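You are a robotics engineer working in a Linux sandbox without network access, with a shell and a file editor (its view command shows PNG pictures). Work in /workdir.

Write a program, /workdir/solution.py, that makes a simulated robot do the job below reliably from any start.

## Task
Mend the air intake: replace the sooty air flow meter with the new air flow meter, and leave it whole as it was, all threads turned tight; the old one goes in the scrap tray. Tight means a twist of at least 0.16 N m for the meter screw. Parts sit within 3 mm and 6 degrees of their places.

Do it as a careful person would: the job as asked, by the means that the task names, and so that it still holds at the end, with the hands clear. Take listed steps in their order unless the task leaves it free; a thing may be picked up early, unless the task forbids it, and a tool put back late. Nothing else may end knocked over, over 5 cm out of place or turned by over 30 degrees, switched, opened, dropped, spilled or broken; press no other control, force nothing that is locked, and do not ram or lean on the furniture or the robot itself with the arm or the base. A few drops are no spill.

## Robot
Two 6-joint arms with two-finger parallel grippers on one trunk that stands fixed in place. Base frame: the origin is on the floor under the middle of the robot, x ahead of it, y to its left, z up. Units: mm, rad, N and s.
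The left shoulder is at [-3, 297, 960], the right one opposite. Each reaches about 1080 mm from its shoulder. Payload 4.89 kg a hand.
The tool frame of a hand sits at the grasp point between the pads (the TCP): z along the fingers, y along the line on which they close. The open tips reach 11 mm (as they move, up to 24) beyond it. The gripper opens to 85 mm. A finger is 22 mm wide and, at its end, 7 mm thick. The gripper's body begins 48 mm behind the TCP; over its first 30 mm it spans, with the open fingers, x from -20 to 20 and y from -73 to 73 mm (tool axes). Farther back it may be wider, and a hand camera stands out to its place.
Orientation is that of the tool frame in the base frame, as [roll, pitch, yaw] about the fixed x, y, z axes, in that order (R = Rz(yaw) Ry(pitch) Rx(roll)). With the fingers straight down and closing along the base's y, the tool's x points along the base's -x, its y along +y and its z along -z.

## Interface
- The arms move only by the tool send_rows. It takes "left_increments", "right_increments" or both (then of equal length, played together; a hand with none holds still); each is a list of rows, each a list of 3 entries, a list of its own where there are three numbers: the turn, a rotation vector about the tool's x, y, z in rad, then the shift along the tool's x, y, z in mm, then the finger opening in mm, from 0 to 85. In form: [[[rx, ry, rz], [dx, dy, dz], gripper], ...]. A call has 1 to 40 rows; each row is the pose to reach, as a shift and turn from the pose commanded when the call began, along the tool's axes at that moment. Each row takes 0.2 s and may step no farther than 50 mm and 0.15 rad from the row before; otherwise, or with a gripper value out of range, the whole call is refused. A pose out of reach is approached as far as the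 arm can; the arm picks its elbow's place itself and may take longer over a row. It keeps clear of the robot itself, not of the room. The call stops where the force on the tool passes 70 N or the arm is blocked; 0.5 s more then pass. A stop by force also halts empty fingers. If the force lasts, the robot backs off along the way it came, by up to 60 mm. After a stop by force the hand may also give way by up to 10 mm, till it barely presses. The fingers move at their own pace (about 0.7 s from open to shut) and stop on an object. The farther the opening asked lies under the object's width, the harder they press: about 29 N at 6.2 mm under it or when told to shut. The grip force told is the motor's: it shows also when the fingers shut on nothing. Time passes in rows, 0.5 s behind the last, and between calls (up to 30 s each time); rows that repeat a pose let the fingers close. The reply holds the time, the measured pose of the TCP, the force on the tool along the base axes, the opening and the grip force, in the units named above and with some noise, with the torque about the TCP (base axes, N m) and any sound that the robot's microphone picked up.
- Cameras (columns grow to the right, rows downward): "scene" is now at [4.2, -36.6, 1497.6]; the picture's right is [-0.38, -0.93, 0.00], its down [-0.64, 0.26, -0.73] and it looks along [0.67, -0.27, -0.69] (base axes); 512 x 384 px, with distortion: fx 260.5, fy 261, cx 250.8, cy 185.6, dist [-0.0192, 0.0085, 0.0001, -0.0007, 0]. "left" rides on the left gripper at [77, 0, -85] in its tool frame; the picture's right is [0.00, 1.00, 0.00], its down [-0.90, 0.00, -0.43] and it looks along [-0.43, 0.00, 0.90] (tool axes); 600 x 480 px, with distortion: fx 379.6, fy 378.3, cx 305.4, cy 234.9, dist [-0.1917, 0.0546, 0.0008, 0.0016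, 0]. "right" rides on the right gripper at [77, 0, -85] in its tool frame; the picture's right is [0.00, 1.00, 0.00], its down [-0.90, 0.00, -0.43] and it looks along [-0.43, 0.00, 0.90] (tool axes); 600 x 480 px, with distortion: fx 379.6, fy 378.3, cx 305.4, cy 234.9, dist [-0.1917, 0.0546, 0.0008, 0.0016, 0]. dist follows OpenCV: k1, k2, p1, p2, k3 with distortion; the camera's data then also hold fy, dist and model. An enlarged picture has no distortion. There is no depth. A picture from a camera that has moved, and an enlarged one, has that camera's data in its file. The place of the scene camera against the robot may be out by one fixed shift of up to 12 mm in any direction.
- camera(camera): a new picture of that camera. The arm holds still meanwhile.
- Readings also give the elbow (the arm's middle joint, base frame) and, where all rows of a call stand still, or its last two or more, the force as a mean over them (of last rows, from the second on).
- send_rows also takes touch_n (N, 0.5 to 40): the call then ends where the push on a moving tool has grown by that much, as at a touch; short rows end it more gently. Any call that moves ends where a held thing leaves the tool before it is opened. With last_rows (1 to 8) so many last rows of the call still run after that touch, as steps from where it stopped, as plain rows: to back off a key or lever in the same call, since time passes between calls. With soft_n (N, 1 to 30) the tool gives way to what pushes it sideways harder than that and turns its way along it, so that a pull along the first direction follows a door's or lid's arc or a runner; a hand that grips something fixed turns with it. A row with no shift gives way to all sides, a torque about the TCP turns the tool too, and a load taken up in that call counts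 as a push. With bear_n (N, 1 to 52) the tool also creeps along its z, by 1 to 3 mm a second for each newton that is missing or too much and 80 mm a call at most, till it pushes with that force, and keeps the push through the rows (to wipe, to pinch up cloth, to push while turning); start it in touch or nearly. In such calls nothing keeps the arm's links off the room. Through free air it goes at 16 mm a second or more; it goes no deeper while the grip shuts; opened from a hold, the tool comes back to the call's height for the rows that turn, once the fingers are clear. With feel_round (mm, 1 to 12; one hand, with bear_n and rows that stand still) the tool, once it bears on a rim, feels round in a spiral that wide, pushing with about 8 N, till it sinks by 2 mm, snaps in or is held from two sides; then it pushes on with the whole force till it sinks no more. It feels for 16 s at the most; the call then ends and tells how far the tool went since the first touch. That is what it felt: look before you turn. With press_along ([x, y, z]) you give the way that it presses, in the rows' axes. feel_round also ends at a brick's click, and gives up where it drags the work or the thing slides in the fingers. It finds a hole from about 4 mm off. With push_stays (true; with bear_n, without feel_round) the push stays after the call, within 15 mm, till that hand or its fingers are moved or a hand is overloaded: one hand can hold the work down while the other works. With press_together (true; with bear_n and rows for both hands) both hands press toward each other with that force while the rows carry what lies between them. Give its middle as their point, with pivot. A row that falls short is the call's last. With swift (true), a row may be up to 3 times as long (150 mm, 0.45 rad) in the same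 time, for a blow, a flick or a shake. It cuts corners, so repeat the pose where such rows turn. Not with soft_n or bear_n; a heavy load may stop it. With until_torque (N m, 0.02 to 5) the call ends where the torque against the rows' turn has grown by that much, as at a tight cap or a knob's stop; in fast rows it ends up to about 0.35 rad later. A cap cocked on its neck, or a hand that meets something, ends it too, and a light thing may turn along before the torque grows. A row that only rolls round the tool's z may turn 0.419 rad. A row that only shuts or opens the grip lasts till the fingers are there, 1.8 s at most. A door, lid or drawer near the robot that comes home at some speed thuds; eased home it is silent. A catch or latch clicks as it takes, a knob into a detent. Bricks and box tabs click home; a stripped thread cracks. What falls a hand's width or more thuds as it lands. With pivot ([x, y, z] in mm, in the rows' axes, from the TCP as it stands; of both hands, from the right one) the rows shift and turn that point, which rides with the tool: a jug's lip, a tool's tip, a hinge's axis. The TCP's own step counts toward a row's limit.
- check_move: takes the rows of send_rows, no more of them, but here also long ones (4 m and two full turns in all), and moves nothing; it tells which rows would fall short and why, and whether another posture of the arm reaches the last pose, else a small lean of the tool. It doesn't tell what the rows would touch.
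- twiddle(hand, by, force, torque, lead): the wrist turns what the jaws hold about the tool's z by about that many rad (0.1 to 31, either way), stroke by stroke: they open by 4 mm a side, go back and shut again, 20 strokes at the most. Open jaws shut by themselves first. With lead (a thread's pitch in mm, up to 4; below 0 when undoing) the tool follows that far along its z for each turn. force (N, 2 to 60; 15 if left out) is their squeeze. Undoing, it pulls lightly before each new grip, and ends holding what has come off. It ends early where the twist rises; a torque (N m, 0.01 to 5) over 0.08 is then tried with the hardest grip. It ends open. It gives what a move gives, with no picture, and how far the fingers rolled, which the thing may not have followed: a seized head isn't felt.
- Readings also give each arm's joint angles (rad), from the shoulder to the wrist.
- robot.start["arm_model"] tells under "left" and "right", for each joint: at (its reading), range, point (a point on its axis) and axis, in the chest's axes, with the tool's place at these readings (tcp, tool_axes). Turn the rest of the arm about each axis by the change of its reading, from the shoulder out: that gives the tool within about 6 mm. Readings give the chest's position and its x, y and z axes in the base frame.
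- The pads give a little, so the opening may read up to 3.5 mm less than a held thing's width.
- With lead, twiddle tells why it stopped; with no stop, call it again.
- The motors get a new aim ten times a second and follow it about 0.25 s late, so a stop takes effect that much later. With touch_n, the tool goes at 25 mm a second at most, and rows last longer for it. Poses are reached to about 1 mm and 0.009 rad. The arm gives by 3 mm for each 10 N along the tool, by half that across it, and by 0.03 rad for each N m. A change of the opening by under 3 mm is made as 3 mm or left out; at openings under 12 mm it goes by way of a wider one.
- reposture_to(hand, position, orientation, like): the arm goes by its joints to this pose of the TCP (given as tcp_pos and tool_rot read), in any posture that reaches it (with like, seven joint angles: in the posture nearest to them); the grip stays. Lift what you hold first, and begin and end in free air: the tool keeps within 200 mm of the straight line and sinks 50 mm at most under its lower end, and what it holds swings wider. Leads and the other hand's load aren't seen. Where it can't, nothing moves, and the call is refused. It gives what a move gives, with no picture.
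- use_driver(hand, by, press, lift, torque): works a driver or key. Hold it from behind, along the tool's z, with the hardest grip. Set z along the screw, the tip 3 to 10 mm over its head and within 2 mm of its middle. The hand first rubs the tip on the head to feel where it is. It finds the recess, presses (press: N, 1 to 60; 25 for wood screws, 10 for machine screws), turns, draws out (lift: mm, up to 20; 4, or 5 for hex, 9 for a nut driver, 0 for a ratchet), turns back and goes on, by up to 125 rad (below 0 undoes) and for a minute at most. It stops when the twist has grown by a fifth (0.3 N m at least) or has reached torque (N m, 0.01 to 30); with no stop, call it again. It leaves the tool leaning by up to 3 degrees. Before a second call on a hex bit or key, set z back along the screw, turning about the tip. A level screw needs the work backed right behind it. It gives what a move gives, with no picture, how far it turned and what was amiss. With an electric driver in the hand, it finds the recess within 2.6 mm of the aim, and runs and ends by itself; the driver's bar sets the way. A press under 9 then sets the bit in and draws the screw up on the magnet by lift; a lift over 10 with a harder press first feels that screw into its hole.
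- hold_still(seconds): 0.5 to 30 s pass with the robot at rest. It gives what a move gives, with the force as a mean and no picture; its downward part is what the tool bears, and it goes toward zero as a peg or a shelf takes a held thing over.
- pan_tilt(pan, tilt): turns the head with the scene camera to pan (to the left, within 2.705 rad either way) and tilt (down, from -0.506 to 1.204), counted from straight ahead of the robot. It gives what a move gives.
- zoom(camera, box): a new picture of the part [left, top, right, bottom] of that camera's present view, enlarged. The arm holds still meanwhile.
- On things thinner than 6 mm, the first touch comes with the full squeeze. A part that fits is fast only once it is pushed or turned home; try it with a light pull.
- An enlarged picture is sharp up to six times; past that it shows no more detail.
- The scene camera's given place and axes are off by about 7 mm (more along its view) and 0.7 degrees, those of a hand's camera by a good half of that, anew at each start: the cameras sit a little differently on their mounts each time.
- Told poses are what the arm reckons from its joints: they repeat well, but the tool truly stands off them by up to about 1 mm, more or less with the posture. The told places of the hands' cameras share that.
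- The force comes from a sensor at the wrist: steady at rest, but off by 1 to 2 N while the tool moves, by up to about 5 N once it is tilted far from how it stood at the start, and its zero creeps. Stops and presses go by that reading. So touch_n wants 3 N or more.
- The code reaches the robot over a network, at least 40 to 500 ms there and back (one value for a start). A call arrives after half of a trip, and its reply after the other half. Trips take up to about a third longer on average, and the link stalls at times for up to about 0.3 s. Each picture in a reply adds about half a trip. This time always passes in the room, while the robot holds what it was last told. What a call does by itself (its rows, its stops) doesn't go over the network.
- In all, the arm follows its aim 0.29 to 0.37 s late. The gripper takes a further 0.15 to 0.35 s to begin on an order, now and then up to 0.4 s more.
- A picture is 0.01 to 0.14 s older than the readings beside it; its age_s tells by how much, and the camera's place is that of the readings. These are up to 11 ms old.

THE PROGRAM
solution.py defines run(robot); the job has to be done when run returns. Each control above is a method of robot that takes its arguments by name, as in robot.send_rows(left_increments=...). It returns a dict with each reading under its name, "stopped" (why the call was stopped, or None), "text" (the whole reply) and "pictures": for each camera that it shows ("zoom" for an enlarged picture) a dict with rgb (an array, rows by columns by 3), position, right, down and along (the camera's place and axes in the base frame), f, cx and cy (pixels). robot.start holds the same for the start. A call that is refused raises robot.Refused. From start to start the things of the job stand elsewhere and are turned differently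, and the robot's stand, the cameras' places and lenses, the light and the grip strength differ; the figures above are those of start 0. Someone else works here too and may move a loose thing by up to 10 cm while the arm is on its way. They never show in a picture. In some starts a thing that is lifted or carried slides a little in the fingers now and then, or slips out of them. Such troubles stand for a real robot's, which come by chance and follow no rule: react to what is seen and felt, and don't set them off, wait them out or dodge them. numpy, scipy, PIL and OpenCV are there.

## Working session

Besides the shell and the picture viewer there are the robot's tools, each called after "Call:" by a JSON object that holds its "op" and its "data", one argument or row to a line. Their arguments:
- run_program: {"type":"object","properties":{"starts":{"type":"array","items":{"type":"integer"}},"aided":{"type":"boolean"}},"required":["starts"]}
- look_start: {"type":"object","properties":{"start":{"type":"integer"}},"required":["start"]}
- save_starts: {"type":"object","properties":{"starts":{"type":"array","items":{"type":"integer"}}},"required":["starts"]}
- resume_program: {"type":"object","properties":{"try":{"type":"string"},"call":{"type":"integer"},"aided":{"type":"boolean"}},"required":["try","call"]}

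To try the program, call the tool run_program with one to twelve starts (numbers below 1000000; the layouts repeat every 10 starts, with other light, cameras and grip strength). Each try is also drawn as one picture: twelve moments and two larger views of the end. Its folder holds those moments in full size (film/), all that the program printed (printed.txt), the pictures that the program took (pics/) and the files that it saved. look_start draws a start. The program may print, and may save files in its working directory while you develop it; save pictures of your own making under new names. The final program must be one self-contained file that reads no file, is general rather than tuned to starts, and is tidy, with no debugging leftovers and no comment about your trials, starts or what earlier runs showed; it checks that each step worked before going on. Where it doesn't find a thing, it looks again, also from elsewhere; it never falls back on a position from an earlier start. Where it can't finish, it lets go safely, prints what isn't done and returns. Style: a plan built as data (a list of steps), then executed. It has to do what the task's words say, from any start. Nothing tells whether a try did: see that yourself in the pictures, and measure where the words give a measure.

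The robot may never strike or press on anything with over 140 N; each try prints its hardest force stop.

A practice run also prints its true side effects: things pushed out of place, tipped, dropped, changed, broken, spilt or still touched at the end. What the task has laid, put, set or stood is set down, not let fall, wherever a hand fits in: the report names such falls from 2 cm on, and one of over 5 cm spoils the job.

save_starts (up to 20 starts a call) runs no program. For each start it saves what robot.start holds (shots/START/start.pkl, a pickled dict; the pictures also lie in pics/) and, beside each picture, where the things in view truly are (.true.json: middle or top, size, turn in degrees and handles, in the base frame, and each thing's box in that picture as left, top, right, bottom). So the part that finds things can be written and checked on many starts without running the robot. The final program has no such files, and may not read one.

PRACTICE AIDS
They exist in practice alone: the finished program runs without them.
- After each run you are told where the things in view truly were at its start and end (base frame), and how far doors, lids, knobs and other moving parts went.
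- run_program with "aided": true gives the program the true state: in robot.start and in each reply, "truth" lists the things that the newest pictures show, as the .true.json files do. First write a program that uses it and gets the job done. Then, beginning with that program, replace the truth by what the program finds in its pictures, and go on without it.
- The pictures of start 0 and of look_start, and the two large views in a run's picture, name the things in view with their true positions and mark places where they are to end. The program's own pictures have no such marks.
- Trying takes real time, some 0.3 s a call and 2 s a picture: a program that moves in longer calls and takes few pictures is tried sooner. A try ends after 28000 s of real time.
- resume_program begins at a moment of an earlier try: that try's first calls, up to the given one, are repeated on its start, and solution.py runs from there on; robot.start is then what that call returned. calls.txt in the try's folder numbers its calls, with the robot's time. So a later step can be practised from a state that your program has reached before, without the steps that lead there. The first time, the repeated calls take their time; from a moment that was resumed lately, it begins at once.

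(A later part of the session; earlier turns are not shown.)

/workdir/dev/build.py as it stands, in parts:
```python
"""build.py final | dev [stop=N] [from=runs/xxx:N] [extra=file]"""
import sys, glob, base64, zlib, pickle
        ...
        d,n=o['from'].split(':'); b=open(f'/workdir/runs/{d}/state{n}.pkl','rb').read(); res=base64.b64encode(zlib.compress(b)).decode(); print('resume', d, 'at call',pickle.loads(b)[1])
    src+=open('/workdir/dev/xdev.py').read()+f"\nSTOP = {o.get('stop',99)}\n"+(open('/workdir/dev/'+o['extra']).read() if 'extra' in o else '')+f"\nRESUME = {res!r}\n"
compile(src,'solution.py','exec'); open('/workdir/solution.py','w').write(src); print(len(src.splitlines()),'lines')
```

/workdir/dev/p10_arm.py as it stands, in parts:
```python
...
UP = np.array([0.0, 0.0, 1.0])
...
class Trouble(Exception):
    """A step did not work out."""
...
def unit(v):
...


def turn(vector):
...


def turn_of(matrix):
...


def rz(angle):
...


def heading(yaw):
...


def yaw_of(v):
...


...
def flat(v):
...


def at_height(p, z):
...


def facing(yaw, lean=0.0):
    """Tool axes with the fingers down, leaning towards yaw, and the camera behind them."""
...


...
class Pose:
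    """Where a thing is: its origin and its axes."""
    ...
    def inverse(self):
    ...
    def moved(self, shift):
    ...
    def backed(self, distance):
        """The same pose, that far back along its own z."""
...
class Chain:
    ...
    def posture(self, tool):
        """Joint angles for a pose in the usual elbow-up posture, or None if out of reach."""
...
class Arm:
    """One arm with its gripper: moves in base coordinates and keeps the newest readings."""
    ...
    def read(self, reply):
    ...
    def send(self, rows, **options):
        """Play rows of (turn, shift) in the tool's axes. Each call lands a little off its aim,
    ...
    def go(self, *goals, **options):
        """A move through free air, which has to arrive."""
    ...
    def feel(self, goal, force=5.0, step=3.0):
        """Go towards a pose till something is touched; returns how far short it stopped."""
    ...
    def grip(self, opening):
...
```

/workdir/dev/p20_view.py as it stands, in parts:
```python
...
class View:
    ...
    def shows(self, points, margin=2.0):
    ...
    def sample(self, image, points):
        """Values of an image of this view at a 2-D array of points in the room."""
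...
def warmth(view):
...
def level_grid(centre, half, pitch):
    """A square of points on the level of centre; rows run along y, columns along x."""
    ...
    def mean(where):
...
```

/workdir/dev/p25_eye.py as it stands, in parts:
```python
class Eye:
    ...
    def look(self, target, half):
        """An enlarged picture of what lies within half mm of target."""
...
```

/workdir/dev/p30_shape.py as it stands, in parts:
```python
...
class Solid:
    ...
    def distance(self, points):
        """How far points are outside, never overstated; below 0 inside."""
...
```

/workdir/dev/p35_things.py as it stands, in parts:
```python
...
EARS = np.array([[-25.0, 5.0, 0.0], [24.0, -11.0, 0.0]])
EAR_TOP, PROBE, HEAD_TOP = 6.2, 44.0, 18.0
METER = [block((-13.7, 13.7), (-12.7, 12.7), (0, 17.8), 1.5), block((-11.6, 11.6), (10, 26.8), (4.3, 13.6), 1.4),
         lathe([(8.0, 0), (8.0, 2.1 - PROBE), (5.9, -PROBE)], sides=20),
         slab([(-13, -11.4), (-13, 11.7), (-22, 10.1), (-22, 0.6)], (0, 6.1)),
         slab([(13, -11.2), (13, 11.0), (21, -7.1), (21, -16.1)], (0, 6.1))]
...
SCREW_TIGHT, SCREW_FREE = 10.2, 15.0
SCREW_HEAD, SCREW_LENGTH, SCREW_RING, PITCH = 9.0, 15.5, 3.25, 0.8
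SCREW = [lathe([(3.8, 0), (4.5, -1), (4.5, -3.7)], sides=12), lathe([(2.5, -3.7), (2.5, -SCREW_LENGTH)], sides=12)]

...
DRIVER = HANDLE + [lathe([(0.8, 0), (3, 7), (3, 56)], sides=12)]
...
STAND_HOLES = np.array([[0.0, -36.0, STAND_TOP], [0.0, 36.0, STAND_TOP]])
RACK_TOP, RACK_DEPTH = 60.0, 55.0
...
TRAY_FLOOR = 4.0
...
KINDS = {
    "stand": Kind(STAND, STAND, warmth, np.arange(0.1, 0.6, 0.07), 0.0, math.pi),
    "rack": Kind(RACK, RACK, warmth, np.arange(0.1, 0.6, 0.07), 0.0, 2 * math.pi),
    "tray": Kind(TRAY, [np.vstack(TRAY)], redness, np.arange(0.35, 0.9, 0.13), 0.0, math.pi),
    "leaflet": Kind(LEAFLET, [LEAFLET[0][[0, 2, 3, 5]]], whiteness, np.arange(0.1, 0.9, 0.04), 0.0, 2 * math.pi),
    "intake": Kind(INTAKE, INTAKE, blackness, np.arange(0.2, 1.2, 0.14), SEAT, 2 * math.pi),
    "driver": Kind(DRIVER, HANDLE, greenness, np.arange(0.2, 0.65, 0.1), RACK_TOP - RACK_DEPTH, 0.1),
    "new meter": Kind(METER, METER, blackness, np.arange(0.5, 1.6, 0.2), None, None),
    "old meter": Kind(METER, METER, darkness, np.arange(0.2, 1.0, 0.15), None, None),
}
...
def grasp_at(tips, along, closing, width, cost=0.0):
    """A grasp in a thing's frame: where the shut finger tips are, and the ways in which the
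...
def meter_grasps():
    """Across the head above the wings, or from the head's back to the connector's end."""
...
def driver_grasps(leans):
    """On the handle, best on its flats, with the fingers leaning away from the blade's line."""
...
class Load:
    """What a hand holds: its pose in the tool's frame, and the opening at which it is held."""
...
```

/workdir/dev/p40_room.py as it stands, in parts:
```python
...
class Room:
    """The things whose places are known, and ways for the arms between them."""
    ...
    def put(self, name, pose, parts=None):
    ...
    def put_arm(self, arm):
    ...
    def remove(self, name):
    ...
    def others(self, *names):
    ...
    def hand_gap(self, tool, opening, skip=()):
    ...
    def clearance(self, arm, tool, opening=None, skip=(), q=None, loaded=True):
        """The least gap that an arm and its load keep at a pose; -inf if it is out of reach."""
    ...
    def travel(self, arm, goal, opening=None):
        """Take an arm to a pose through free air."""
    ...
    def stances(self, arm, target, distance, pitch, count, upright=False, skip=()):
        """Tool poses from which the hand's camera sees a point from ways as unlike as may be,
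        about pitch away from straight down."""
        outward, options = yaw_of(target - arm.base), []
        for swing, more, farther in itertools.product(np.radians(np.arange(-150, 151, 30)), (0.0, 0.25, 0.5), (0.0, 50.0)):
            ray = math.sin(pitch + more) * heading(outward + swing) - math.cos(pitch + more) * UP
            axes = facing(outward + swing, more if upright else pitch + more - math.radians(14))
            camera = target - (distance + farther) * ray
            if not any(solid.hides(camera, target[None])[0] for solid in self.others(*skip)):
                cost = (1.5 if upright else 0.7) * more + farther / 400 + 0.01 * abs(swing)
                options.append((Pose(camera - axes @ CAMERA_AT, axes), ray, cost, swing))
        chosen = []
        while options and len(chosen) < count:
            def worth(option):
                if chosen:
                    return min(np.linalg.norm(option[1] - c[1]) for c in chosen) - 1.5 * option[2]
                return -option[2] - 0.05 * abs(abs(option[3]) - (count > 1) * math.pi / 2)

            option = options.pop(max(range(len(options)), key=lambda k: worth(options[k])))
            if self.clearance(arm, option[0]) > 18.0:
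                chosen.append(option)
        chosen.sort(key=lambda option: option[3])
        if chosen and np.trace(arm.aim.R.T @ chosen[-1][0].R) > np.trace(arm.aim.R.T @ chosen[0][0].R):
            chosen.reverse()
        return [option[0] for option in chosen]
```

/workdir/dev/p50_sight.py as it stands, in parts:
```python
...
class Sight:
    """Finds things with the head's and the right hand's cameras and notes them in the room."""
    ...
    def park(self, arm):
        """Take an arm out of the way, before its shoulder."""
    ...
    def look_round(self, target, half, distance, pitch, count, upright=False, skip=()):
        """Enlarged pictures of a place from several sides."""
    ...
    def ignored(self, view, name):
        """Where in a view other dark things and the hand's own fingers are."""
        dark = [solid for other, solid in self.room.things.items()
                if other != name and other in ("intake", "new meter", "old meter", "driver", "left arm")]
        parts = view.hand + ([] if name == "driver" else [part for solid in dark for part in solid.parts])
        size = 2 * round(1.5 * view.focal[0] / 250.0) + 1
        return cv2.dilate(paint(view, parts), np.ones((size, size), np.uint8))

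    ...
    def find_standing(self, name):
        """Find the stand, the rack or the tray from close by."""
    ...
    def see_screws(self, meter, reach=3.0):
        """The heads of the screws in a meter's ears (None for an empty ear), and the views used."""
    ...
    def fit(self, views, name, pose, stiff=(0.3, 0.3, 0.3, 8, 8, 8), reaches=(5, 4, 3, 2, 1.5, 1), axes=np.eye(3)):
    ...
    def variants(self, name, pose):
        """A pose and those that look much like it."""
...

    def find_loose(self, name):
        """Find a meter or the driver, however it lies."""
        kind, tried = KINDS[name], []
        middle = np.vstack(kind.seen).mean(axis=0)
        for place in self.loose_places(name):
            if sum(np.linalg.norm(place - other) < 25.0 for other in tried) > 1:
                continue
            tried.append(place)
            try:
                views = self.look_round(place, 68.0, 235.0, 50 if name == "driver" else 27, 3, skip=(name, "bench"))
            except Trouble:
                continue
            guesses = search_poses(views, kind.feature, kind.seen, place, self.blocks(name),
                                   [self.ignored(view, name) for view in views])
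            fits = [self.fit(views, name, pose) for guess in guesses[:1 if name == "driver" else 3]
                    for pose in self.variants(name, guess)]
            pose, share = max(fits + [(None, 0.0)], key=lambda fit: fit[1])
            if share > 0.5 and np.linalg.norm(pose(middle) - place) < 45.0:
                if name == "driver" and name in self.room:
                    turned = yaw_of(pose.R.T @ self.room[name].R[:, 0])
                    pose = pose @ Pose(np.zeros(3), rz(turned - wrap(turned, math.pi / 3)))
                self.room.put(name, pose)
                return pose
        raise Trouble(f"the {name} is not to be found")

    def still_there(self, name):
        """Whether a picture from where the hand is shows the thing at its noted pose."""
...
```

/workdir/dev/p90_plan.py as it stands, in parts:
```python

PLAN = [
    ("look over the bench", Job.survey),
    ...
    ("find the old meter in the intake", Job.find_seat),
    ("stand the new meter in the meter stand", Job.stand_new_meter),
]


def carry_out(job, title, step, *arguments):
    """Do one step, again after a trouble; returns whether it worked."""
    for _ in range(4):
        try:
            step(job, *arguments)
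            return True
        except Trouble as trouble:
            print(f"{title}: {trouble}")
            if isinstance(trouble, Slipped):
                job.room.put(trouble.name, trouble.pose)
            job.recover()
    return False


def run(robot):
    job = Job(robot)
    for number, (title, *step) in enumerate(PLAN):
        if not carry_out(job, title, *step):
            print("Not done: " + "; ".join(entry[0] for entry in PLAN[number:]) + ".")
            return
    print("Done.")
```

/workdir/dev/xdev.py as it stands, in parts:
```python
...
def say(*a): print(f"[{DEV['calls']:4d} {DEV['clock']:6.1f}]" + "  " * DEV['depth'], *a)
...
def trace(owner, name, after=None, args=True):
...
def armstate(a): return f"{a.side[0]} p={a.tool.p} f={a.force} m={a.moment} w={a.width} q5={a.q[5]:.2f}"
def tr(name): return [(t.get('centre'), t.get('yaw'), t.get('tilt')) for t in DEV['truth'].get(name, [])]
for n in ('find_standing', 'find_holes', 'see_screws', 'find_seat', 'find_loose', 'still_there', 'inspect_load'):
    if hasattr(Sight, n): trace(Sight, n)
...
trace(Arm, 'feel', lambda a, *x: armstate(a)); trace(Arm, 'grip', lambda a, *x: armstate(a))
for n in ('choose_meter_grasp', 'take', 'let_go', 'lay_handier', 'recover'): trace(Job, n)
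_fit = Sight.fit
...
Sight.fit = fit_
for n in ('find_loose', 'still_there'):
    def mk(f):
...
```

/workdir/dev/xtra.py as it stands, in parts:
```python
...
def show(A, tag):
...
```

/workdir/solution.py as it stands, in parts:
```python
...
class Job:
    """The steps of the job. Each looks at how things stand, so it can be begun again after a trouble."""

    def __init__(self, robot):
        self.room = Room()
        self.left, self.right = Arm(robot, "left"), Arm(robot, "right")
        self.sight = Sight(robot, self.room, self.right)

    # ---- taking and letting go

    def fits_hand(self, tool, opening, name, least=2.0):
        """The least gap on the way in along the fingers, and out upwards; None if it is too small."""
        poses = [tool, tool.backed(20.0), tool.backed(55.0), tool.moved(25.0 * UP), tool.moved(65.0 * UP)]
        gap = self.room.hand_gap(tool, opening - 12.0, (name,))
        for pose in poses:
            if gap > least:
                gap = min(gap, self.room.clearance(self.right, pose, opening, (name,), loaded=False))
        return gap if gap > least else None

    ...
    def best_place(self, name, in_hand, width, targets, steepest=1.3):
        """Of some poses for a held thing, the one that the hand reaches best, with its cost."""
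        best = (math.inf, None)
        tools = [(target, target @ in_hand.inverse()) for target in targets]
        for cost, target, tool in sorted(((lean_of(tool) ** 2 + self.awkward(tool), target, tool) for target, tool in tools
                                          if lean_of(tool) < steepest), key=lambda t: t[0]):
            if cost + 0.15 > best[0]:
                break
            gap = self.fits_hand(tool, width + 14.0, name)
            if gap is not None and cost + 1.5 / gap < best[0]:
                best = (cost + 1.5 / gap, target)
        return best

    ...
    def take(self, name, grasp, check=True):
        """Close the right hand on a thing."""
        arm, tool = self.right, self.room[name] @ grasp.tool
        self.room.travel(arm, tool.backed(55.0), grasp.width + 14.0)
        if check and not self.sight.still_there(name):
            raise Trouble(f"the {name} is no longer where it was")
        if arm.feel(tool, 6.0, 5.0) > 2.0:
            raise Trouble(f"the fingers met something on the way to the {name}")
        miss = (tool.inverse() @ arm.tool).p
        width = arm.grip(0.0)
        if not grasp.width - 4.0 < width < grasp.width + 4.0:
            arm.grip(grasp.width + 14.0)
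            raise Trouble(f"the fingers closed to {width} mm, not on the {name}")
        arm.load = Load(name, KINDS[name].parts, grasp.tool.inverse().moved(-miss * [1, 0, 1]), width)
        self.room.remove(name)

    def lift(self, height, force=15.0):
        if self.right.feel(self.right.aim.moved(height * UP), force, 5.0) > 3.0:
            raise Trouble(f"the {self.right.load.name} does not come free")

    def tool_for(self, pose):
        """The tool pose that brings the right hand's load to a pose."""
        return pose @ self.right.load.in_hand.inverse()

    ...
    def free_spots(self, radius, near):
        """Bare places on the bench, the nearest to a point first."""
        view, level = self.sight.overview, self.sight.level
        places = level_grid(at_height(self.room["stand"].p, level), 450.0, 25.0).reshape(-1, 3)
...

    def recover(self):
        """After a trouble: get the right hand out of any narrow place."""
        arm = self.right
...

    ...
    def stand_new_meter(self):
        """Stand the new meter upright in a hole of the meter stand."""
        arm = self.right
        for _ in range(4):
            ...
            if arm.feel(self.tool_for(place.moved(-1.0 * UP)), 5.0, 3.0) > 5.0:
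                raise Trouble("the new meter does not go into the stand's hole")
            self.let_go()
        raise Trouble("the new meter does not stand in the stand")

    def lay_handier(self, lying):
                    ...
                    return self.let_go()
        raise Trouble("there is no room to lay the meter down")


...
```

View /workdir/pics/m.png

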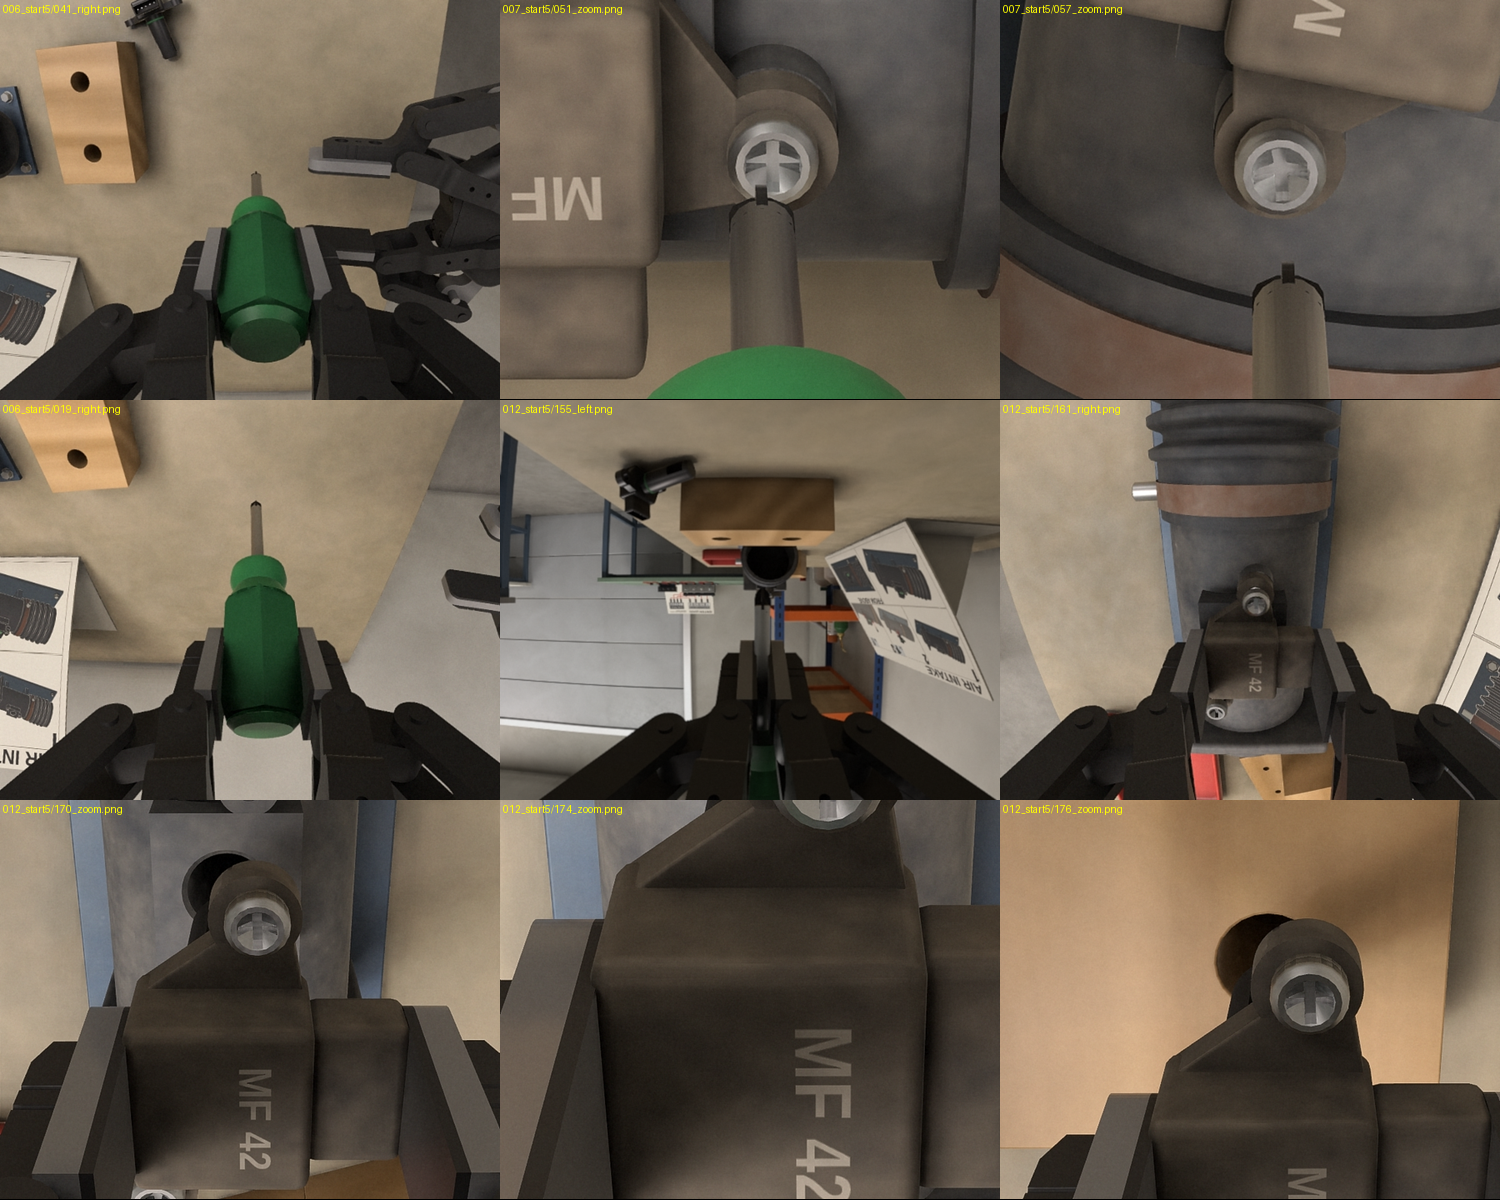

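```bash
cd /workdir/dev; python3 - <<'E'
import re
def sub(f,a,b,n=1):
    s=open(f).read(); assert s.count(a)>=1,(f,a); open(f,'w').write(s.replace(a,b) if n==0 else s.replace(a,b,n))
# line of sight ignores whatever holds the target
sub('p40_room.py','''        outward, options = yaw_of(target - arm.base), []
''','''        outward, options = yaw_of(target - arm.base), []
        screens = [solid for solid in self.others(*skip) if solid.distance(target[None])[0] > 3.0]
''')
sub('p40_room.py','for solid in self.others(*skip)):\n                cost','for solid in screens):\n                cost')
sub('p50_sight.py','''            fits = [self.fit(views, name, pose) for guess in guesses[:1 if name == "driver" else 3]
                    for pose in self.variants(name, guess)]
''','''            guesses = [pose for guess in guesses[:1 if name == "driver" else 3] for pose in self.variants(name, guess)]
            if name != "driver":
                guesses += [Pose(hole, rz(yaw)) for hole in self.room["stand"](STAND_HOLES)
                            if np.linalg.norm(flat(hole - place)) < 30.0 for yaw in np.radians(np.arange(0, 360, 30))]
            fits = [self.fit(views, name, pose) for pose in guesses]
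''')
sub('p50_sight.py','''    def find_loose(self, name):
''','''    def find_near(self, name):
        """Measure a thing that should be close to its noted pose, or else search for it."""
        noted, middle = self.room[name], np.vstack(KINDS[name].seen).mean(axis=0)
        if name == "driver":
            views = self.look_round(noted(middle), 55.0, 200.0, 50, 2, skip=(name,))
        else:
            views = self.look_round(noted(8.0 * UP), 46.0, 180.0, 16, 2, upright=True, skip=(name,))
        pose, share = self.fit(views, name, noted, (0.05, 0.05, 0.1, 3, 3, 3), (5, 3, 2, 1.5, 1, 0.6))
        if share < 0.55:
            return self.find_loose(name)
        self.room.put(name, pose)
        return pose

    def find_loose(self, name):
''')
E
cat > p60_job.py <<'E'


# ---------------------------------------------------------------- the job

def lean_of(tool):
    return math.acos(min(1.0, -tool.R[2, 2]))


def spun(pose, count):
    """A pose turned about the upright through its origin in so many even steps."""
    return [Pose(pose.p, rz(2 * math.pi * k / count) @ pose.R) for k in range(count)]


class Job:
    """The steps of the job. Each looks at how things stand, so it can be begun again after a trouble."""

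    def __init__(self, robot):
        self.room = Room()
        self.left, self.right = Arm(robot, "left"), Arm(robot, "right")
        self.sight = Sight(robot, self.room, self.right)
        self.depot = self.driver_in_rack = None

    # ---- taking and letting go

    def fits_hand(self, tool, opening, name, least=2.0):
        """The least gap on the way in along the fingers, and out upwards; None if it is too small."""
        poses = [tool, tool.backed(20.0), tool.backed(55.0), tool.moved(25.0 * UP), tool.moved(65.0 * UP)]
        gap = self.room.hand_gap(tool, opening - 12.0, (name,))
        for pose in poses:
            if gap > least:
                gap = min(gap, self.room.clearance(self.right, pose, opening, (name,), loaded=False))
        return gap if gap > least else None

    def awkward(self, tool):
        """A cost for leaning fingers, and a small one for a far reach and a camera on the far side."""
        wrist = flat(tool.backed(240.0).p - self.right.base)
        return lean_of(tool) ** 2 + max(0.0, np.linalg.norm(wrist) - 600.0) / 2000.0 + 0.02 * (tool.R[:, 0] @ unit(wrist))

    def best_place(self, name, in_hand, width, targets, steepest=1.3):
        """Of some poses for a held thing, the one that the hand reaches best, with its cost."""
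        best = (math.inf, None)
        tools = [(target, target @ in_hand.inverse()) for target in targets]
        for cost, target, tool in sorted(((self.awkward(tool), target, tool) for target, tool in tools
                                          if lean_of(tool) < steepest), key=lambda t: t[0]):
            if cost + 0.15 > best[0]:
                break
            gap = self.fits_hand(tool, width + 14.0, name)
            if gap is not None and cost + 1.5 / gap < best[0]:
                best = (cost + 1.5 / gap, target)
        return best

    def choose_grasp(self, name, grasps, targets, steepest=1.3):
        """The grasp on a thing as it lies that serves best to bring it to one of some poses; if
        none does, the best one for just moving it."""
        options = []
        for grasp in grasps:
            tool = self.room[name] @ grasp.tool
            gap = self.fits_hand(tool, grasp.width + 14.0, name) if lean_of(tool) < 1.0 else None
            if gap is not None:
                options.append((grasp.cost + self.awkward(tool) + 1.5 / gap, grasp))
        if not options:
            raise Trouble(f"the hand cannot get at the {name}")
        options.sort(key=lambda option: option[0])
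        best = (math.inf, options[0][1])
        for cost, grasp in options:
            if cost < best[0]:
                cost += self.best_place(name, grasp.tool.inverse(), grasp.width, targets, steepest)[0]
                best = (cost, grasp) if cost < best[0] else best
        return best[1]

    def take(self, name, grasp):
        """Close the right hand on a thing."""
        arm, tool = self.right, self.room[name] @ grasp.tool
        self.room.travel(arm, tool.backed(55.0), grasp.width + 14.0)
        if not self.sight.still_there(name):
            raise Trouble(f"the {name} is no longer where it was")
        if arm.feel(tool, 6.0, 5.0) > 2.0:
            raise Trouble(f"the fingers met something on the way to the {name}")
        miss = (tool.inverse() @ arm.tool).p
        width = arm.grip(0.0)
        if not grasp.width - 4.0 < width < grasp.width + 4.0:
            arm.grip(grasp.width + 14.0)
            raise Trouble(f"the fingers closed to {width} mm, not on the {name}")
        arm.load = Load(name, KINDS[name].parts, grasp.tool.inverse().moved(-miss * [1, 0, 1]), width)
        self.room.remove(name)

    def lift(self, height, force=15.0):
        if self.right.feel(self.right.aim.moved(height * UP), force, 5.0) > 3.0:
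            raise Trouble(f"the {self.right.load.name} does not come free")

    def tool_for(self, pose):
        """The tool pose that brings the right hand's load to a pose."""
        return pose @ self.right.load.in_hand.inverse()

    def place_for_load(self, targets, steepest=1.3):
        load = self.right.load
        return self.best_place(load.name, load.in_hand, load.width, targets, steepest)[1]

    def let_go(self, back=55.0):
        arm = self.right
        load, arm.load = arm.load, None
        self.room.put(load.name, arm.tool @ load.in_hand, load.parts)
        arm.grip(load.width + 14.0)
        arm.go(arm.aim.backed(back), step=12.0)

    def lay_down(self, place):
        """Lower the load to a pose at which it rests, and let it go."""
        self.room.travel(self.right, self.tool_for(place.moved(35.0 * UP)))
        if self.right.feel(self.tool_for(place.moved(-4.0 * UP)), 4.0, 2.5) > 12.0:
            raise Trouble(f"the {self.right.load.name} met something on its way down")
        self.let_go()

    def free_spots(self, radius, near):
        """Bare places on the bench, the nearest to a point first."""
        view, level = self.sight.overview, self.sight.level
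        places = level_grid(at_height(self.room["stand"].p, level), 450.0, 25.0).reshape(-1, 3)
        rings = places[:, None] + np.array([r * heading(a) for r in (radius / 2, radius) for a in np.arange(12) * math.pi / 6])
        tint, bare = view.sample(warmth(view), rings), np.ones(len(places), bool)
        for solid in self.room.others("bench", "left arm"):
            bare &= solid.distance(places + 10.0 * UP) > radius
        close = bare & (np.linalg.norm(places - self.room["stand"].p, axis=1) < 260.0)
        bare &= view.shows(rings).all(axis=1) & (np.abs(tint - np.median(tint[close])).max(axis=1) < 0.09)
        return sorted(places[bare], key=lambda place: np.linalg.norm(flat(place - near)))

    def recover(self):
        """After a trouble: get the right hand out of any narrow place."""
        arm = self.right
        if not arm.load and arm.opening < arm.width - 1.0:
            arm.grip(min(85.0, arm.width + 14.0))
        if self.room.clearance(arm, arm.tool, q=arm.q) < 15.0:
            arm.feel(arm.aim.moved(50.0 * UP) if arm.load else arm.aim.backed(45.0), 20.0, 5.0)

    # ---- the first look

    def survey(self):
        self.sight.park(self.left)
        self.sight.survey()
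        self.room.put_arm(self.left)

    def calibrate(self):
        self.sight.calibrate()

    def find_seat(self):
        self.sight.find_seat()

    # ---- the meters

    def stand_places(self):
        return [pose for hole in self.room["stand"](STAND_HOLES) for pose in spun(Pose(hole), 24)]

    def in_stand(self, meter):
        return meter.tilt < 0.08 and np.linalg.norm(self.room["stand"](STAND_HOLES) - meter.p, axis=1).min() < 3.5

    def stand_new_meter(self):
        """Stand the new meter upright in a hole of the meter stand."""
        arm, name = self.right, "new meter"
        for _ in range(4):
            if not arm.load:
                if self.in_stand(self.sight.find_near(name) if name in self.room else self.sight.find_loose(name)):
                    return
                self.take(name, self.choose_grasp(name, meter_grasps(), self.stand_places()))
                self.lift(65.0)
            self.sight.find_standing("stand")
            place = self.place_for_load(self.stand_places())
            if place is None:
                self.lay_handier()
                continue
            self.room.travel(arm, self.tool_for(place.moved((PROBE + 14.0) * UP)))
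            if arm.feel(self.tool_for(place.moved(-1.0 * UP)), 5.0, 3.0) > 5.0:
                raise Trouble("the new meter does not go into the stand's hole")
            self.let_go()
        raise Trouble("the new meter does not stand in the stand")

    def lay_handier(self):
        """Lay the held meter down in the open, with its head towards the robot."""
        arm, stand = self.right, self.room["stand"].p
        for spot in self.free_spots(85.0, stand + 200.0 * unit(flat(arm.base - stand)))[:12]:
            towards = unit(flat(arm.base - spot))
            place = self.place_for_load([pose for pose in lying_meters(spot) if pose.R[:, 2] @ towards > 0.3])
            if place:
                return self.lay_down(place)
        raise Trouble("there is no room to lay the meter down")

    def in_tray(self, meter):
        points = (self.room["tray"].inverse() @ meter)(np.vstack(METER))
        return np.all(np.abs(points[:, :2]) < [68.0, 53.0]) and points[:, 2].min() < TRAY_FLOOR + 5.0

    def scrap_old_meter(self):
        """Pull the old meter out and lay it in the scrap tray."""
        arm, name = self.right, "old meter"
        for _ in range(3):
            if not arm.load:
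                if "tray" not in self.room:
                    self.sight.find_standing("tray")
                if np.linalg.norm(self.room[name].p - self.room["intake"].p) > 3.0 and self.in_tray(self.sight.find_near(name)):
                    return
                self.take(name, self.choose_grasp(name, meter_grasps(), lying_meters(self.room["tray"](TRAY_FLOOR * UP))))
                self.lift(65.0, 30.0)
            place = self.place_for_load(lying_meters(self.sight.find_standing("tray")(TRAY_FLOOR * UP)))
            if place:
                self.lay_down(place)
            else:
                self.lay_handier()
        raise Trouble("the old meter does not lie in the tray")

    def fit_new_meter(self):
        """Take the new meter, with the screws in its ears, from the stand and push it home in the intake."""
        arm, name, seat = self.right, "new meter", self.room["intake"]
        if not arm.load:
            self.sight.find_near(name)
            upright = [grasp for grasp in meter_grasps() if grasp.width > 35.0 and lean_of(grasp.tool) < 0.1]
            self.take(name, self.choose_grasp(name, upright, [seat]))
            self.lift(65.0)
        self.room.travel(arm, self.tool_for(seat.moved((PROBE + 12.0) * UP)))
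        if arm.feel(self.tool_for(seat.moved(10.0 * UP)), 6.0, 3.0) > 2.0:
            raise Trouble("the new meter does not go into the intake")
        arm.feel(self.tool_for(seat.moved(-9.0 * UP)), 22.0, 1.0)
        if (arm.tool @ arm.load.in_hand).p[2] > seat.p[2] + 1.5:
            raise Trouble("the new meter does not go home")
        self.let_go()
E
cat > p62_driver.py <<'E'

    # ---- the driver: the rack is reached only with leaning fingers, so the left hand takes it in between

    def ready_left(self):
        """Bring the left hand to where it will hold the driver by its blade, over bare bench beside the work."""
        left, stand = self.left, self.room["stand"].p
        aside = stand + 240.0 * unit(flat(stand - self.room["intake"].p))
        self.room.remove("left arm")
        options = []
        for spot in [s for s in self.free_spots(70.0, aside) if np.linalg.norm(s - stand) > 215.0][:12]:
            for yaw in np.radians([-45, -60, -75, -90, -30]):
                depot, axes = Pose(spot + 65.0 * UP, rz(yaw - math.pi / 2)), facing(yaw, math.radians(65))
                tool = Pose(depot(37.0 * UP) - 8.0 * axes[:, 2], axes)
                q = left.chain.posture(tool)
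                if q is not None and self.room.clearance(left, tool, 40.0) > 18.0 \
                        and self.right.chain.posture(Pose(depot(180.0 * UP), facing(0.0))) is not None:
                    slack = np.minimum(q - left.chain.range[:, 0], left.chain.range[:, 1] - q).min()
                    options.append((np.linalg.norm(spot - aside) / 300.0 - min(slack, 0.45), depot, tool))
        if not options:
            raise Trouble("there is no room to pass the driver from hand to hand")
        _, depot, tool = min(options, key=lambda option: option[0])
        self.sight.park(self.right)
        try:
            self.room.travel(left, tool, 40.0)
        finally:
            self.room.put_arm(left)
        self.depot = depot

    def pass_driver(self, then=None):
        """Pass the driver from the right hand to the left, turned so that some grasps can follow."""
        left, right = self.left, self.right
        places = spun(self.depot, 6)
        if then:
            places = [place for place in places if self.fits_hand(place @ then.tool, then.width + 14.0, "driver")
                      and self.awkward(place @ then.tool) < lean_of(then.tool) ** 2 + 0.06] or places
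        place = self.place_for_load(places, 1.7)
        if place is None:
            raise Trouble("the hands cannot meet")
        self.room.travel(right, self.tool_for(place.moved(65.0 * UP)))
        if right.feel(self.tool_for(place), 6.0, 5.0) > 2.0:
            raise Trouble("the driver met the left fingers")
        if not 3.5 < left.grip(0.0) < 8.0:
            left.grip(40.0)
            raise Trouble("the left fingers did not close on the driver's blade")
        left.load = Load("driver", DRIVER, left.tool.inverse() @ place, left.width)
        self.room.put_arm(left)
        self.let_go()

    def take_from_left(self, grasp):
        self.take("driver", grasp)
        self.left.load = None
        self.left.grip(40.0)
        self.room.put_arm(self.left)
        self.lift(65.0)

    def fetch_driver(self):
        """Get the driver into the left hand, from wherever it is."""
        if self.left.load:
            return
        if not self.right.load:
            pose = self.sight.find_loose("driver")
            self.driver_in_rack = self.driver_in_rack or pose
            grasps = driver_grasps(np.radians(np.arange(0, 50.1, 5) if pose.tilt < 0.5 else [60, 75, 90]))
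            self.take("driver", self.choose_grasp("driver", grasps, spun(self.depot, 6), 1.7))
            self.lift(65.0)
        self.pass_driver()

    def wield_driver(self):
        """Get the driver into the right hand, along its fingers."""
        if self.right.load and self.right.load.in_hand.tilt > math.pi - 0.05:
            return
        self.fetch_driver()
        pose = self.sight.find_near("driver")
        grasps = [grasp for grasp in driver_grasps([0.0]) if grasp.cost == 0.0]
        grasps = [grasp for grasp in grasps if abs((pose @ grasp.tool).R[:, 1] @ self.depot.R[:, 1]) > 0.85]
        self.take_from_left(self.choose_grasp("driver", grasps, [pose]))

    def return_driver(self):
        """Stand the driver in its rack, turned as it was."""
        home = self.driver_in_rack
        self.room.put("home", home, DRIVER)
        grasp = self.choose_grasp("home", driver_grasps(np.radians(np.arange(0, 50.1, 5))), [home])
        self.room.remove("home")
        if self.right.load:
            self.pass_driver(grasp)
        self.sight.find_near("driver")
        self.take_from_left(grasp)
        self.room.travel(self.right, self.tool_for(home.moved((RACK_DEPTH + 10.0) * UP)))
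        if self.right.feel(self.tool_for(home.moved(-2.0 * UP)), 5.0, 3.0) > 6.0:
            raise Trouble("the driver does not go into its rack")
        self.let_go()
E
cat > p64_screws.py <<'E'

    # ---- the screws

    def over_screw(self, head, sense, height):
        """The upright tool pose with the driver's tip over a screw, wound up for a stroke."""
        arm = self.right
        tool = Pose(head + 110.0 * UP, facing(yaw_of(head - arm.base)))
        q = arm.chain.posture(tool)
        axes = tool.R @ rz(-sense * STROKE / 2 - arm.chain.roll_sign * q[5])
        return Pose(head + height * UP - axes @ arm.load.in_hand.p, axes)

    def stroke(self, sense, press, rows=12, **options):
        """Turn a screw with the driver bearing on it; returns the height of the driver's tip."""
        arm = self.right
        angles = np.r_[np.zeros(2), np.linspace(0.0, sense * STROKE, rows + 1), sense * STROKE, sense * STROKE]
        arm.send([(angle * UP, np.zeros(3)) for angle in angles], bear_n=press, **options)
        return (arm.tool @ arm.load.in_hand).p[2]

    def wind_back(self, head, sense):
        """Draw the driver out, turn it back and set it over the recess again."""
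        arm = self.right
        tip = (arm.tool @ arm.load.in_hand).p
        goal = arm.aim.inverse() @ self.over_screw(at_height(head, tip[2]), sense, 0.0)
        angle = -sense * ((-sense * turn_of(goal.R)[2] + 0.5) % (2 * math.pi) - 0.5)
        angles = np.linspace(0.0, angle, math.ceil(abs(angle) / 0.4) + 1)
        rows = [(a * UP, -8.0 * UP) for a in np.r_[0.0, angles]]
        arm.send(rows + [(turn_of(goal.R), goal.p - 8.0 * UP), (turn_of(goal.R), goal.p - 4.0 * UP)])

    def screw_head(self, meter, k):
        head = self.sight.see_screws(self.room[meter])[0][k]
        if head is None:
            raise Trouble("a screw is not to be seen")
        return head

    def undo_screw(self, k):
        """Turn a screw of the old meter out of its thread."""
        self.wield_driver()
        arm, head = self.right, self.screw_head("old meter", k)
        self.room.travel(arm, self.over_screw(head, -1, 25.0))
        arm.go(self.over_screw(head, -1, 3.0), step=8.0)
        heights = []
        while len(heights) < 16:
            heights.append(self.stroke(-1, 10.0))
            if len(heights) > 3 and heights[-1] - heights[-3] < 0.35:
                break
            self.wind_back(head, -1)
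        arm.go(arm.aim.moved(30.0 * UP), step=10.0)
        if self.screw_head("old meter", k)[2] < self.room["intake"].p[2] + SCREW_FREE - 1.0:
            raise Trouble("the screw is not out of its thread")

    def move_screw(self, k):
        """Move a loose screw from its ear of the old meter to the same ear of the new one."""
        arm = self.right
        self.fetch_driver()
        new = self.sight.find_near("new meter")
        head = self.screw_head("old meter", k)
        outward = math.copysign(1.0, EARS[k][0])
        grasp = grasp_at([3.5 * outward, 0, -7.3], -UP, [0, -outward, 0], SCREW_HEAD)
        self.room.put("screw", Pose(head, self.room["intake"].R), SCREW)
        tool = self.room["screw"] @ grasp.tool
        self.room.travel(arm, tool.backed(25.0), 20.0)
        if arm.feel(tool, 5.0, 2.0) > 1.5:
            raise Trouble("the fingers met something on the way to the screw")
        miss = (tool.inverse() @ arm.tool).p
        width = arm.grip(0.0)
        arm.load = Load("screw", SCREW, grasp.tool.inverse().moved(-miss * [1, 0, 1]), width)
        self.room.remove("screw")
        self.lift(25.0, 6.0)
        place = Pose(new(EARS[k] + SCREW_LENGTH * UP), rz(new.yaw))
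        self.room.travel(arm, self.tool_for(place.moved(25.0 * UP)))
        arm.go(self.tool_for(place.moved(9.0 * UP)), step=8.0)
        self.sight.eye.look(new(EARS[k] + 12.0 * UP), 22.0)
        arm.feel(self.tool_for(place), 3.0, 1.0)
        self.sight.eye.look(new(EARS[k] + 12.0 * UP), 22.0)
        arm.load = None
        arm.grip(20.0)
        arm.go(arm.aim.backed(30.0), step=8.0)
        self.sight.see_screws(new)

    def drive_screw(self, k):
        self.wield_driver()
        arm, head = self.right, self.screw_head("new meter", k)
        self.room.travel(arm, self.over_screw(head, 1, 25.0))
        arm.go(self.over_screw(head, 1, 3.0), step=8.0)
        heights = []
        while len(heights) < 7:
            heights.append(self.stroke(1, 8.0, until_torque=0.1))
            self.wind_back(head, 1)
        arm.go(arm.aim.moved(30.0 * UP), step=10.0)
        self.screw_head("new meter", k)
E
cat >> p35_things.py <<'E'


def lying_meters(place):
    """Poses at which a meter rests on its probe's end and one side of its head, about a place."""
    corners = np.vstack(METER)
    poses = []
    for axis, angle in (([1, 0, 0], 81), ([-1, 0, 0], 68), ([0, 1, 0], 62), ([0, -1, 0], 61)):
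        axes = turn(np.array(axis) * math.radians(angle))
        turned = corners @ axes.T
        origin = -at_height((turned.min(axis=0) + turned.max(axis=0)) / 2, turned[:, 2].min())
        poses += [Pose(place, rz(yaw)) @ Pose(origin, axes) for yaw in np.radians(np.arange(0, 360, 30))]
    return poses
E
python3 - <<'E'
def sub(f,a,b,n=1):
    s=open(f).read(); assert s.count(a)>=1,(f,a); open(f,'w').write(s.replace(a,b) if n==0 else s.replace(a,b,n))
sub('p35_things.py','SCREW = [lathe','STROKE = 1.5 * math.pi\nSCREW = [lathe')
sub('p90_plan.py','''Job.stand_new_meter),
''','''Job.stand_new_meter),
    ("bring the left hand beside the work", Job.ready_left),
    ("fetch the driver", Job.fetch_driver),
    ("take the driver along the fingers", Job.wield_driver),
    ("undo the first screw", Job.undo_screw, 0),
    ("undo the second screw", Job.undo_screw, 1),
    ("move the first screw to the new meter", Job.move_screw, 0),
    ("move the second screw to the new meter", Job.move_screw, 1),
    ("lay the old meter in the scrap tray", Job.scrap_old_meter),
    ("push the new meter home", Job.fit_new_meter),
    ("drive the first screw", Job.drive_screw, 0),
    ("drive the second screw", Job.drive_screw, 1),
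    ("stand the driver in its rack", Job.return_driver),
''')
sub('xdev.py',"'find_loose', 'still_there', 'inspect_load'","'find_loose', 'find_near', 'still_there', 'inspect_load'")
sub('xdev.py',"for n in ('choose_meter_grasp', 'take', 'let_go', 'lay_handier', 'recover'): trace(Job, n)","""for n in ('choose_grasp', 'place_for_load', 'take', 'let_go', 'lay_handier', 'recover', 'pass_driver'): trace(Job, n)
trace(Job, 'ready_left', lambda j: f"{j.depot} {j.left.q}")
for n in ('stroke', 'wind_back'): trace(Job, n, lambda j, *a: armstate(j.right))""")
sub('xdev.py',"for n in ('find_loose', 'still_there'):","for n in ('find_loose', 'find_near', 'still_there'):")
sub('xdev.py',"        if not carry_out(job, title, *step):\n            say('FAILED'","        if not carry_out(job, title, *step):\n            say('FAILED'")
sub('p90_plan.py','for _ in range(4):','for _ in range(ATTEMPTS):')
sub('p90_plan.py','PLAN = [','ATTEMPTS = 4\nPLAN = [')
sub('build.py','''STOP = {o.get('stop',99)}''','''ATTEMPTS = {o.get('att',1)}\\nSTOP = {o.get('stop',99)}''')
E
python3 build.py dev stop=9 from=015_start35:3
```

```text
resume 015_start35 at call 22
1900 lines
```

```bash
cd /workdir/dev; python3 build.py dev stop=9; cat > show.sh <<'E'
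#!/bin/bash
# show.sh [dir] [width]: printed.txt of the newest run
d=${1:-$(ls -d /workdir/runs/* | tail -1)}; [ -d "$d" ] || d=$(ls -d /workdir/runs/$1* | tail -1)
echo $d; cut -c1-${2:-220} $d/printed.txt
E
chmod +x show.sh
```

```text
1900 lines
```

Call:
{"op": "run_program", "data": {
  "starts": [35],
  "aided": true
}}

```text
start 35: the program ran to its end; ended at 282 s after 103 calls; force stops 0; side effects: meter driver is still touched; picture: runs/016_start35/film.png
truly, at the start (base frame, mm): new air flow meter middle [517.0, -115.0, 757.0], turned -26.0 degrees; meter screw middle [799.0, -247.0, 837.0], turned -45.0 degrees; meter screw middle [822.0, -293.0, 837.0], turned -45.0 degrees; sooty air flow meter middle [816.0, -265.0, 822.0], turned -45.0 degrees; scrap tray top [902.0, -478.0, 744.0], turned -45.0 degrees; meter stand middle [626.0, -110.0, 765.0], turned -45.0 degrees
truly, at the end (base frame, mm): new air flow meter middle [602.0, -139.0, 777.0], turned -165.0 degrees; meter screw middle [799.0, -248.0, 842.0], turned -48.0 degrees; meter screw middle [822.0, -293.0, 837.0], turned -45.0 degrees; sooty air flow meter middle [816.0, -265.0, 822.0], turned -45.0 degrees; scrap tray top [902.0, -478.0, 744.0], turned -45.0 degrees; green screwdriver middle [797.0, -309.0, 897.0], turned 71.0 degrees; meter stand middle [626.0, -110.0, 765.0], turned -45.0 degrees; scrap tray middle [902.0, -478.0, 752.0], turned -45.0 degrees; tool stand middle [1001.0, -384.0, 770.0], turned -27.0 degrees; leaflet middle [1043.0, -117.0, 873.0], turned -47.0 degrees
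7 -0.02] w=27.2 q5=-2.36 
[  82  201.3] wind_back [[ 798.64 -247.19  844.18], -1] -> None r p=[ 798.3 -247.5  948.4] f=[ 0.8 -0.5  3.8] m=[-0.01 -0.05 -0.02] w=26.8 q5=2.36 
[  83  206.1] stroke [-1, 10.00] -> 844.85 r p=[ 798.3 -247.8  949.1] f=[ 0.  -0.3  8.5] m=[ 0.08  0.01 -0.02] w=26.8 q5=-2.35 
[  84  210.3] wind_back [[ 798.64 -247.19  844.18], -1] -> None r p=[ 798.3 -247.5  949.2] f=[ 1.6 -0.1  1.5] m=[ 0.03 -0.09 -0.01] w=26.8 q5=2.35 
[  85  215.1] stroke [-1, 10.00] -> 845.45 r p=[ 798.6 -246.9  949.7] f=[0.9 1.1 8.7] m=[ 0.2  -0.17 -0.01] w=26.8 q5=-2.35 
[  86  219.3] wind_back [[ 798.64 -247.19  844.18], -1] -> None r p=[ 798.4 -247.5  949.7] f=[1.7 0.2 0.2] m=[ 0.12 -0.23  0.  ] w=26.8 q5=2.35 
[  87  224.0] stroke [-1, 10.00] -> 845.95 r p=[ 798.5 -247.   950.2] f=[1.6 0.4 9. ] m=[ 0.23 -0.27 -0.01] w=26.8 q5=-2.36 
[  88  228.2] wind_back [[ 798.64 -247.19  844.18], -1] -> None r p=[ 798.  -248.3  950.2] f=[2.3 0.4 2.1] m=[ 0.19 -0.2  -0.01] w=26.8 q5=2.35 
[  89  233.0] stroke [-1, 10.00] -> 846.65 r p=[ 798.6 -247.9  950.9] f=[ 1.3  1.6 10.1] m=[ 0.23 -0.15 -0.03] w=26.8 q5=-2.36 
[  90  237.2] wind_back [[ 798.64 -247.19  844.18], -1] -> None r p=[ 797.9 -247.6  952.8] f=[2.1 0.  3.9] m=[ 0.01 -0.22 -0.01] w=26.8 q5=2.36 
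[  91  242.0] stroke [-1, 10.00] -> 847.15 r p=[ 798.2 -247.1  951.4] f=[2.3 0.7 8.9] m=[ 0.15 -0.23 -0.02] w=26.8 q5=-2.35 
[  92  246.2] wind_back [[ 798.64 -247.19  844.18], -1] -> None r p=[ 798.5 -247.3  952.6] f=[ 1.6 -0.7  4.7] m=[ 0.13 -0.28 -0.01] w=26.8 q5=2.36 
[  93  250.9] stroke [-1, 10.00] -> 847.75 r p=[ 798.8 -247.   952. ] f=[ 0.8  1.1 10.4] m=[ 0.26 -0.13 -0.01] w=26.8 q5=-2.35 
[  94  255.1] wind_back [[ 798.64 -247.19  844.18], -1] -> None r p=[ 797.9 -248.3  953.7] f=[2.7 0.3 3.1] m=[ 0.12 -0.29 -0.01] w=26.8 q5=2.36 
[  95  259.9] stroke [-1, 10.00] -> 848.35 r p=[ 798.5 -247.5  952.6] f=[0.8 1.  9.3] m=[ 0.19 -0.17 -0.01] w=26.8 q5=-2.36 
[  96  264.2] wind_back [[ 798.64 -247.19  844.18], -1] -> None r p=[ 797.8 -247.8  954.7] f=[ 0.9 -0.5  7.3] m=[ 0.08 -0.11 -0.01] w=26.8 q5=2.36 
[  97  268.9] stroke [-1, 10.00] -> 841.86 r p=[ 799.2 -248.1  946.1] f=[ 3.3 -1.4  7.6] m=[ 0.06 -0.39 -0.76] w=27.5 q5=-2.33 
[ 103  281.5] see_screws [P([ 813.1  -268.3   834.63] y-44.9 t0.0)] -> [[[ 798.37 -247.36  848.46], [ 822.3  -293.45  844.03]], [V, V]]  
undo the first screw: the screw is not out of its thread
[ 103  281.5] recover [] -> None  
[ 103  281.5] FAILED undo the first screw
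[ 103  281.5] end
```

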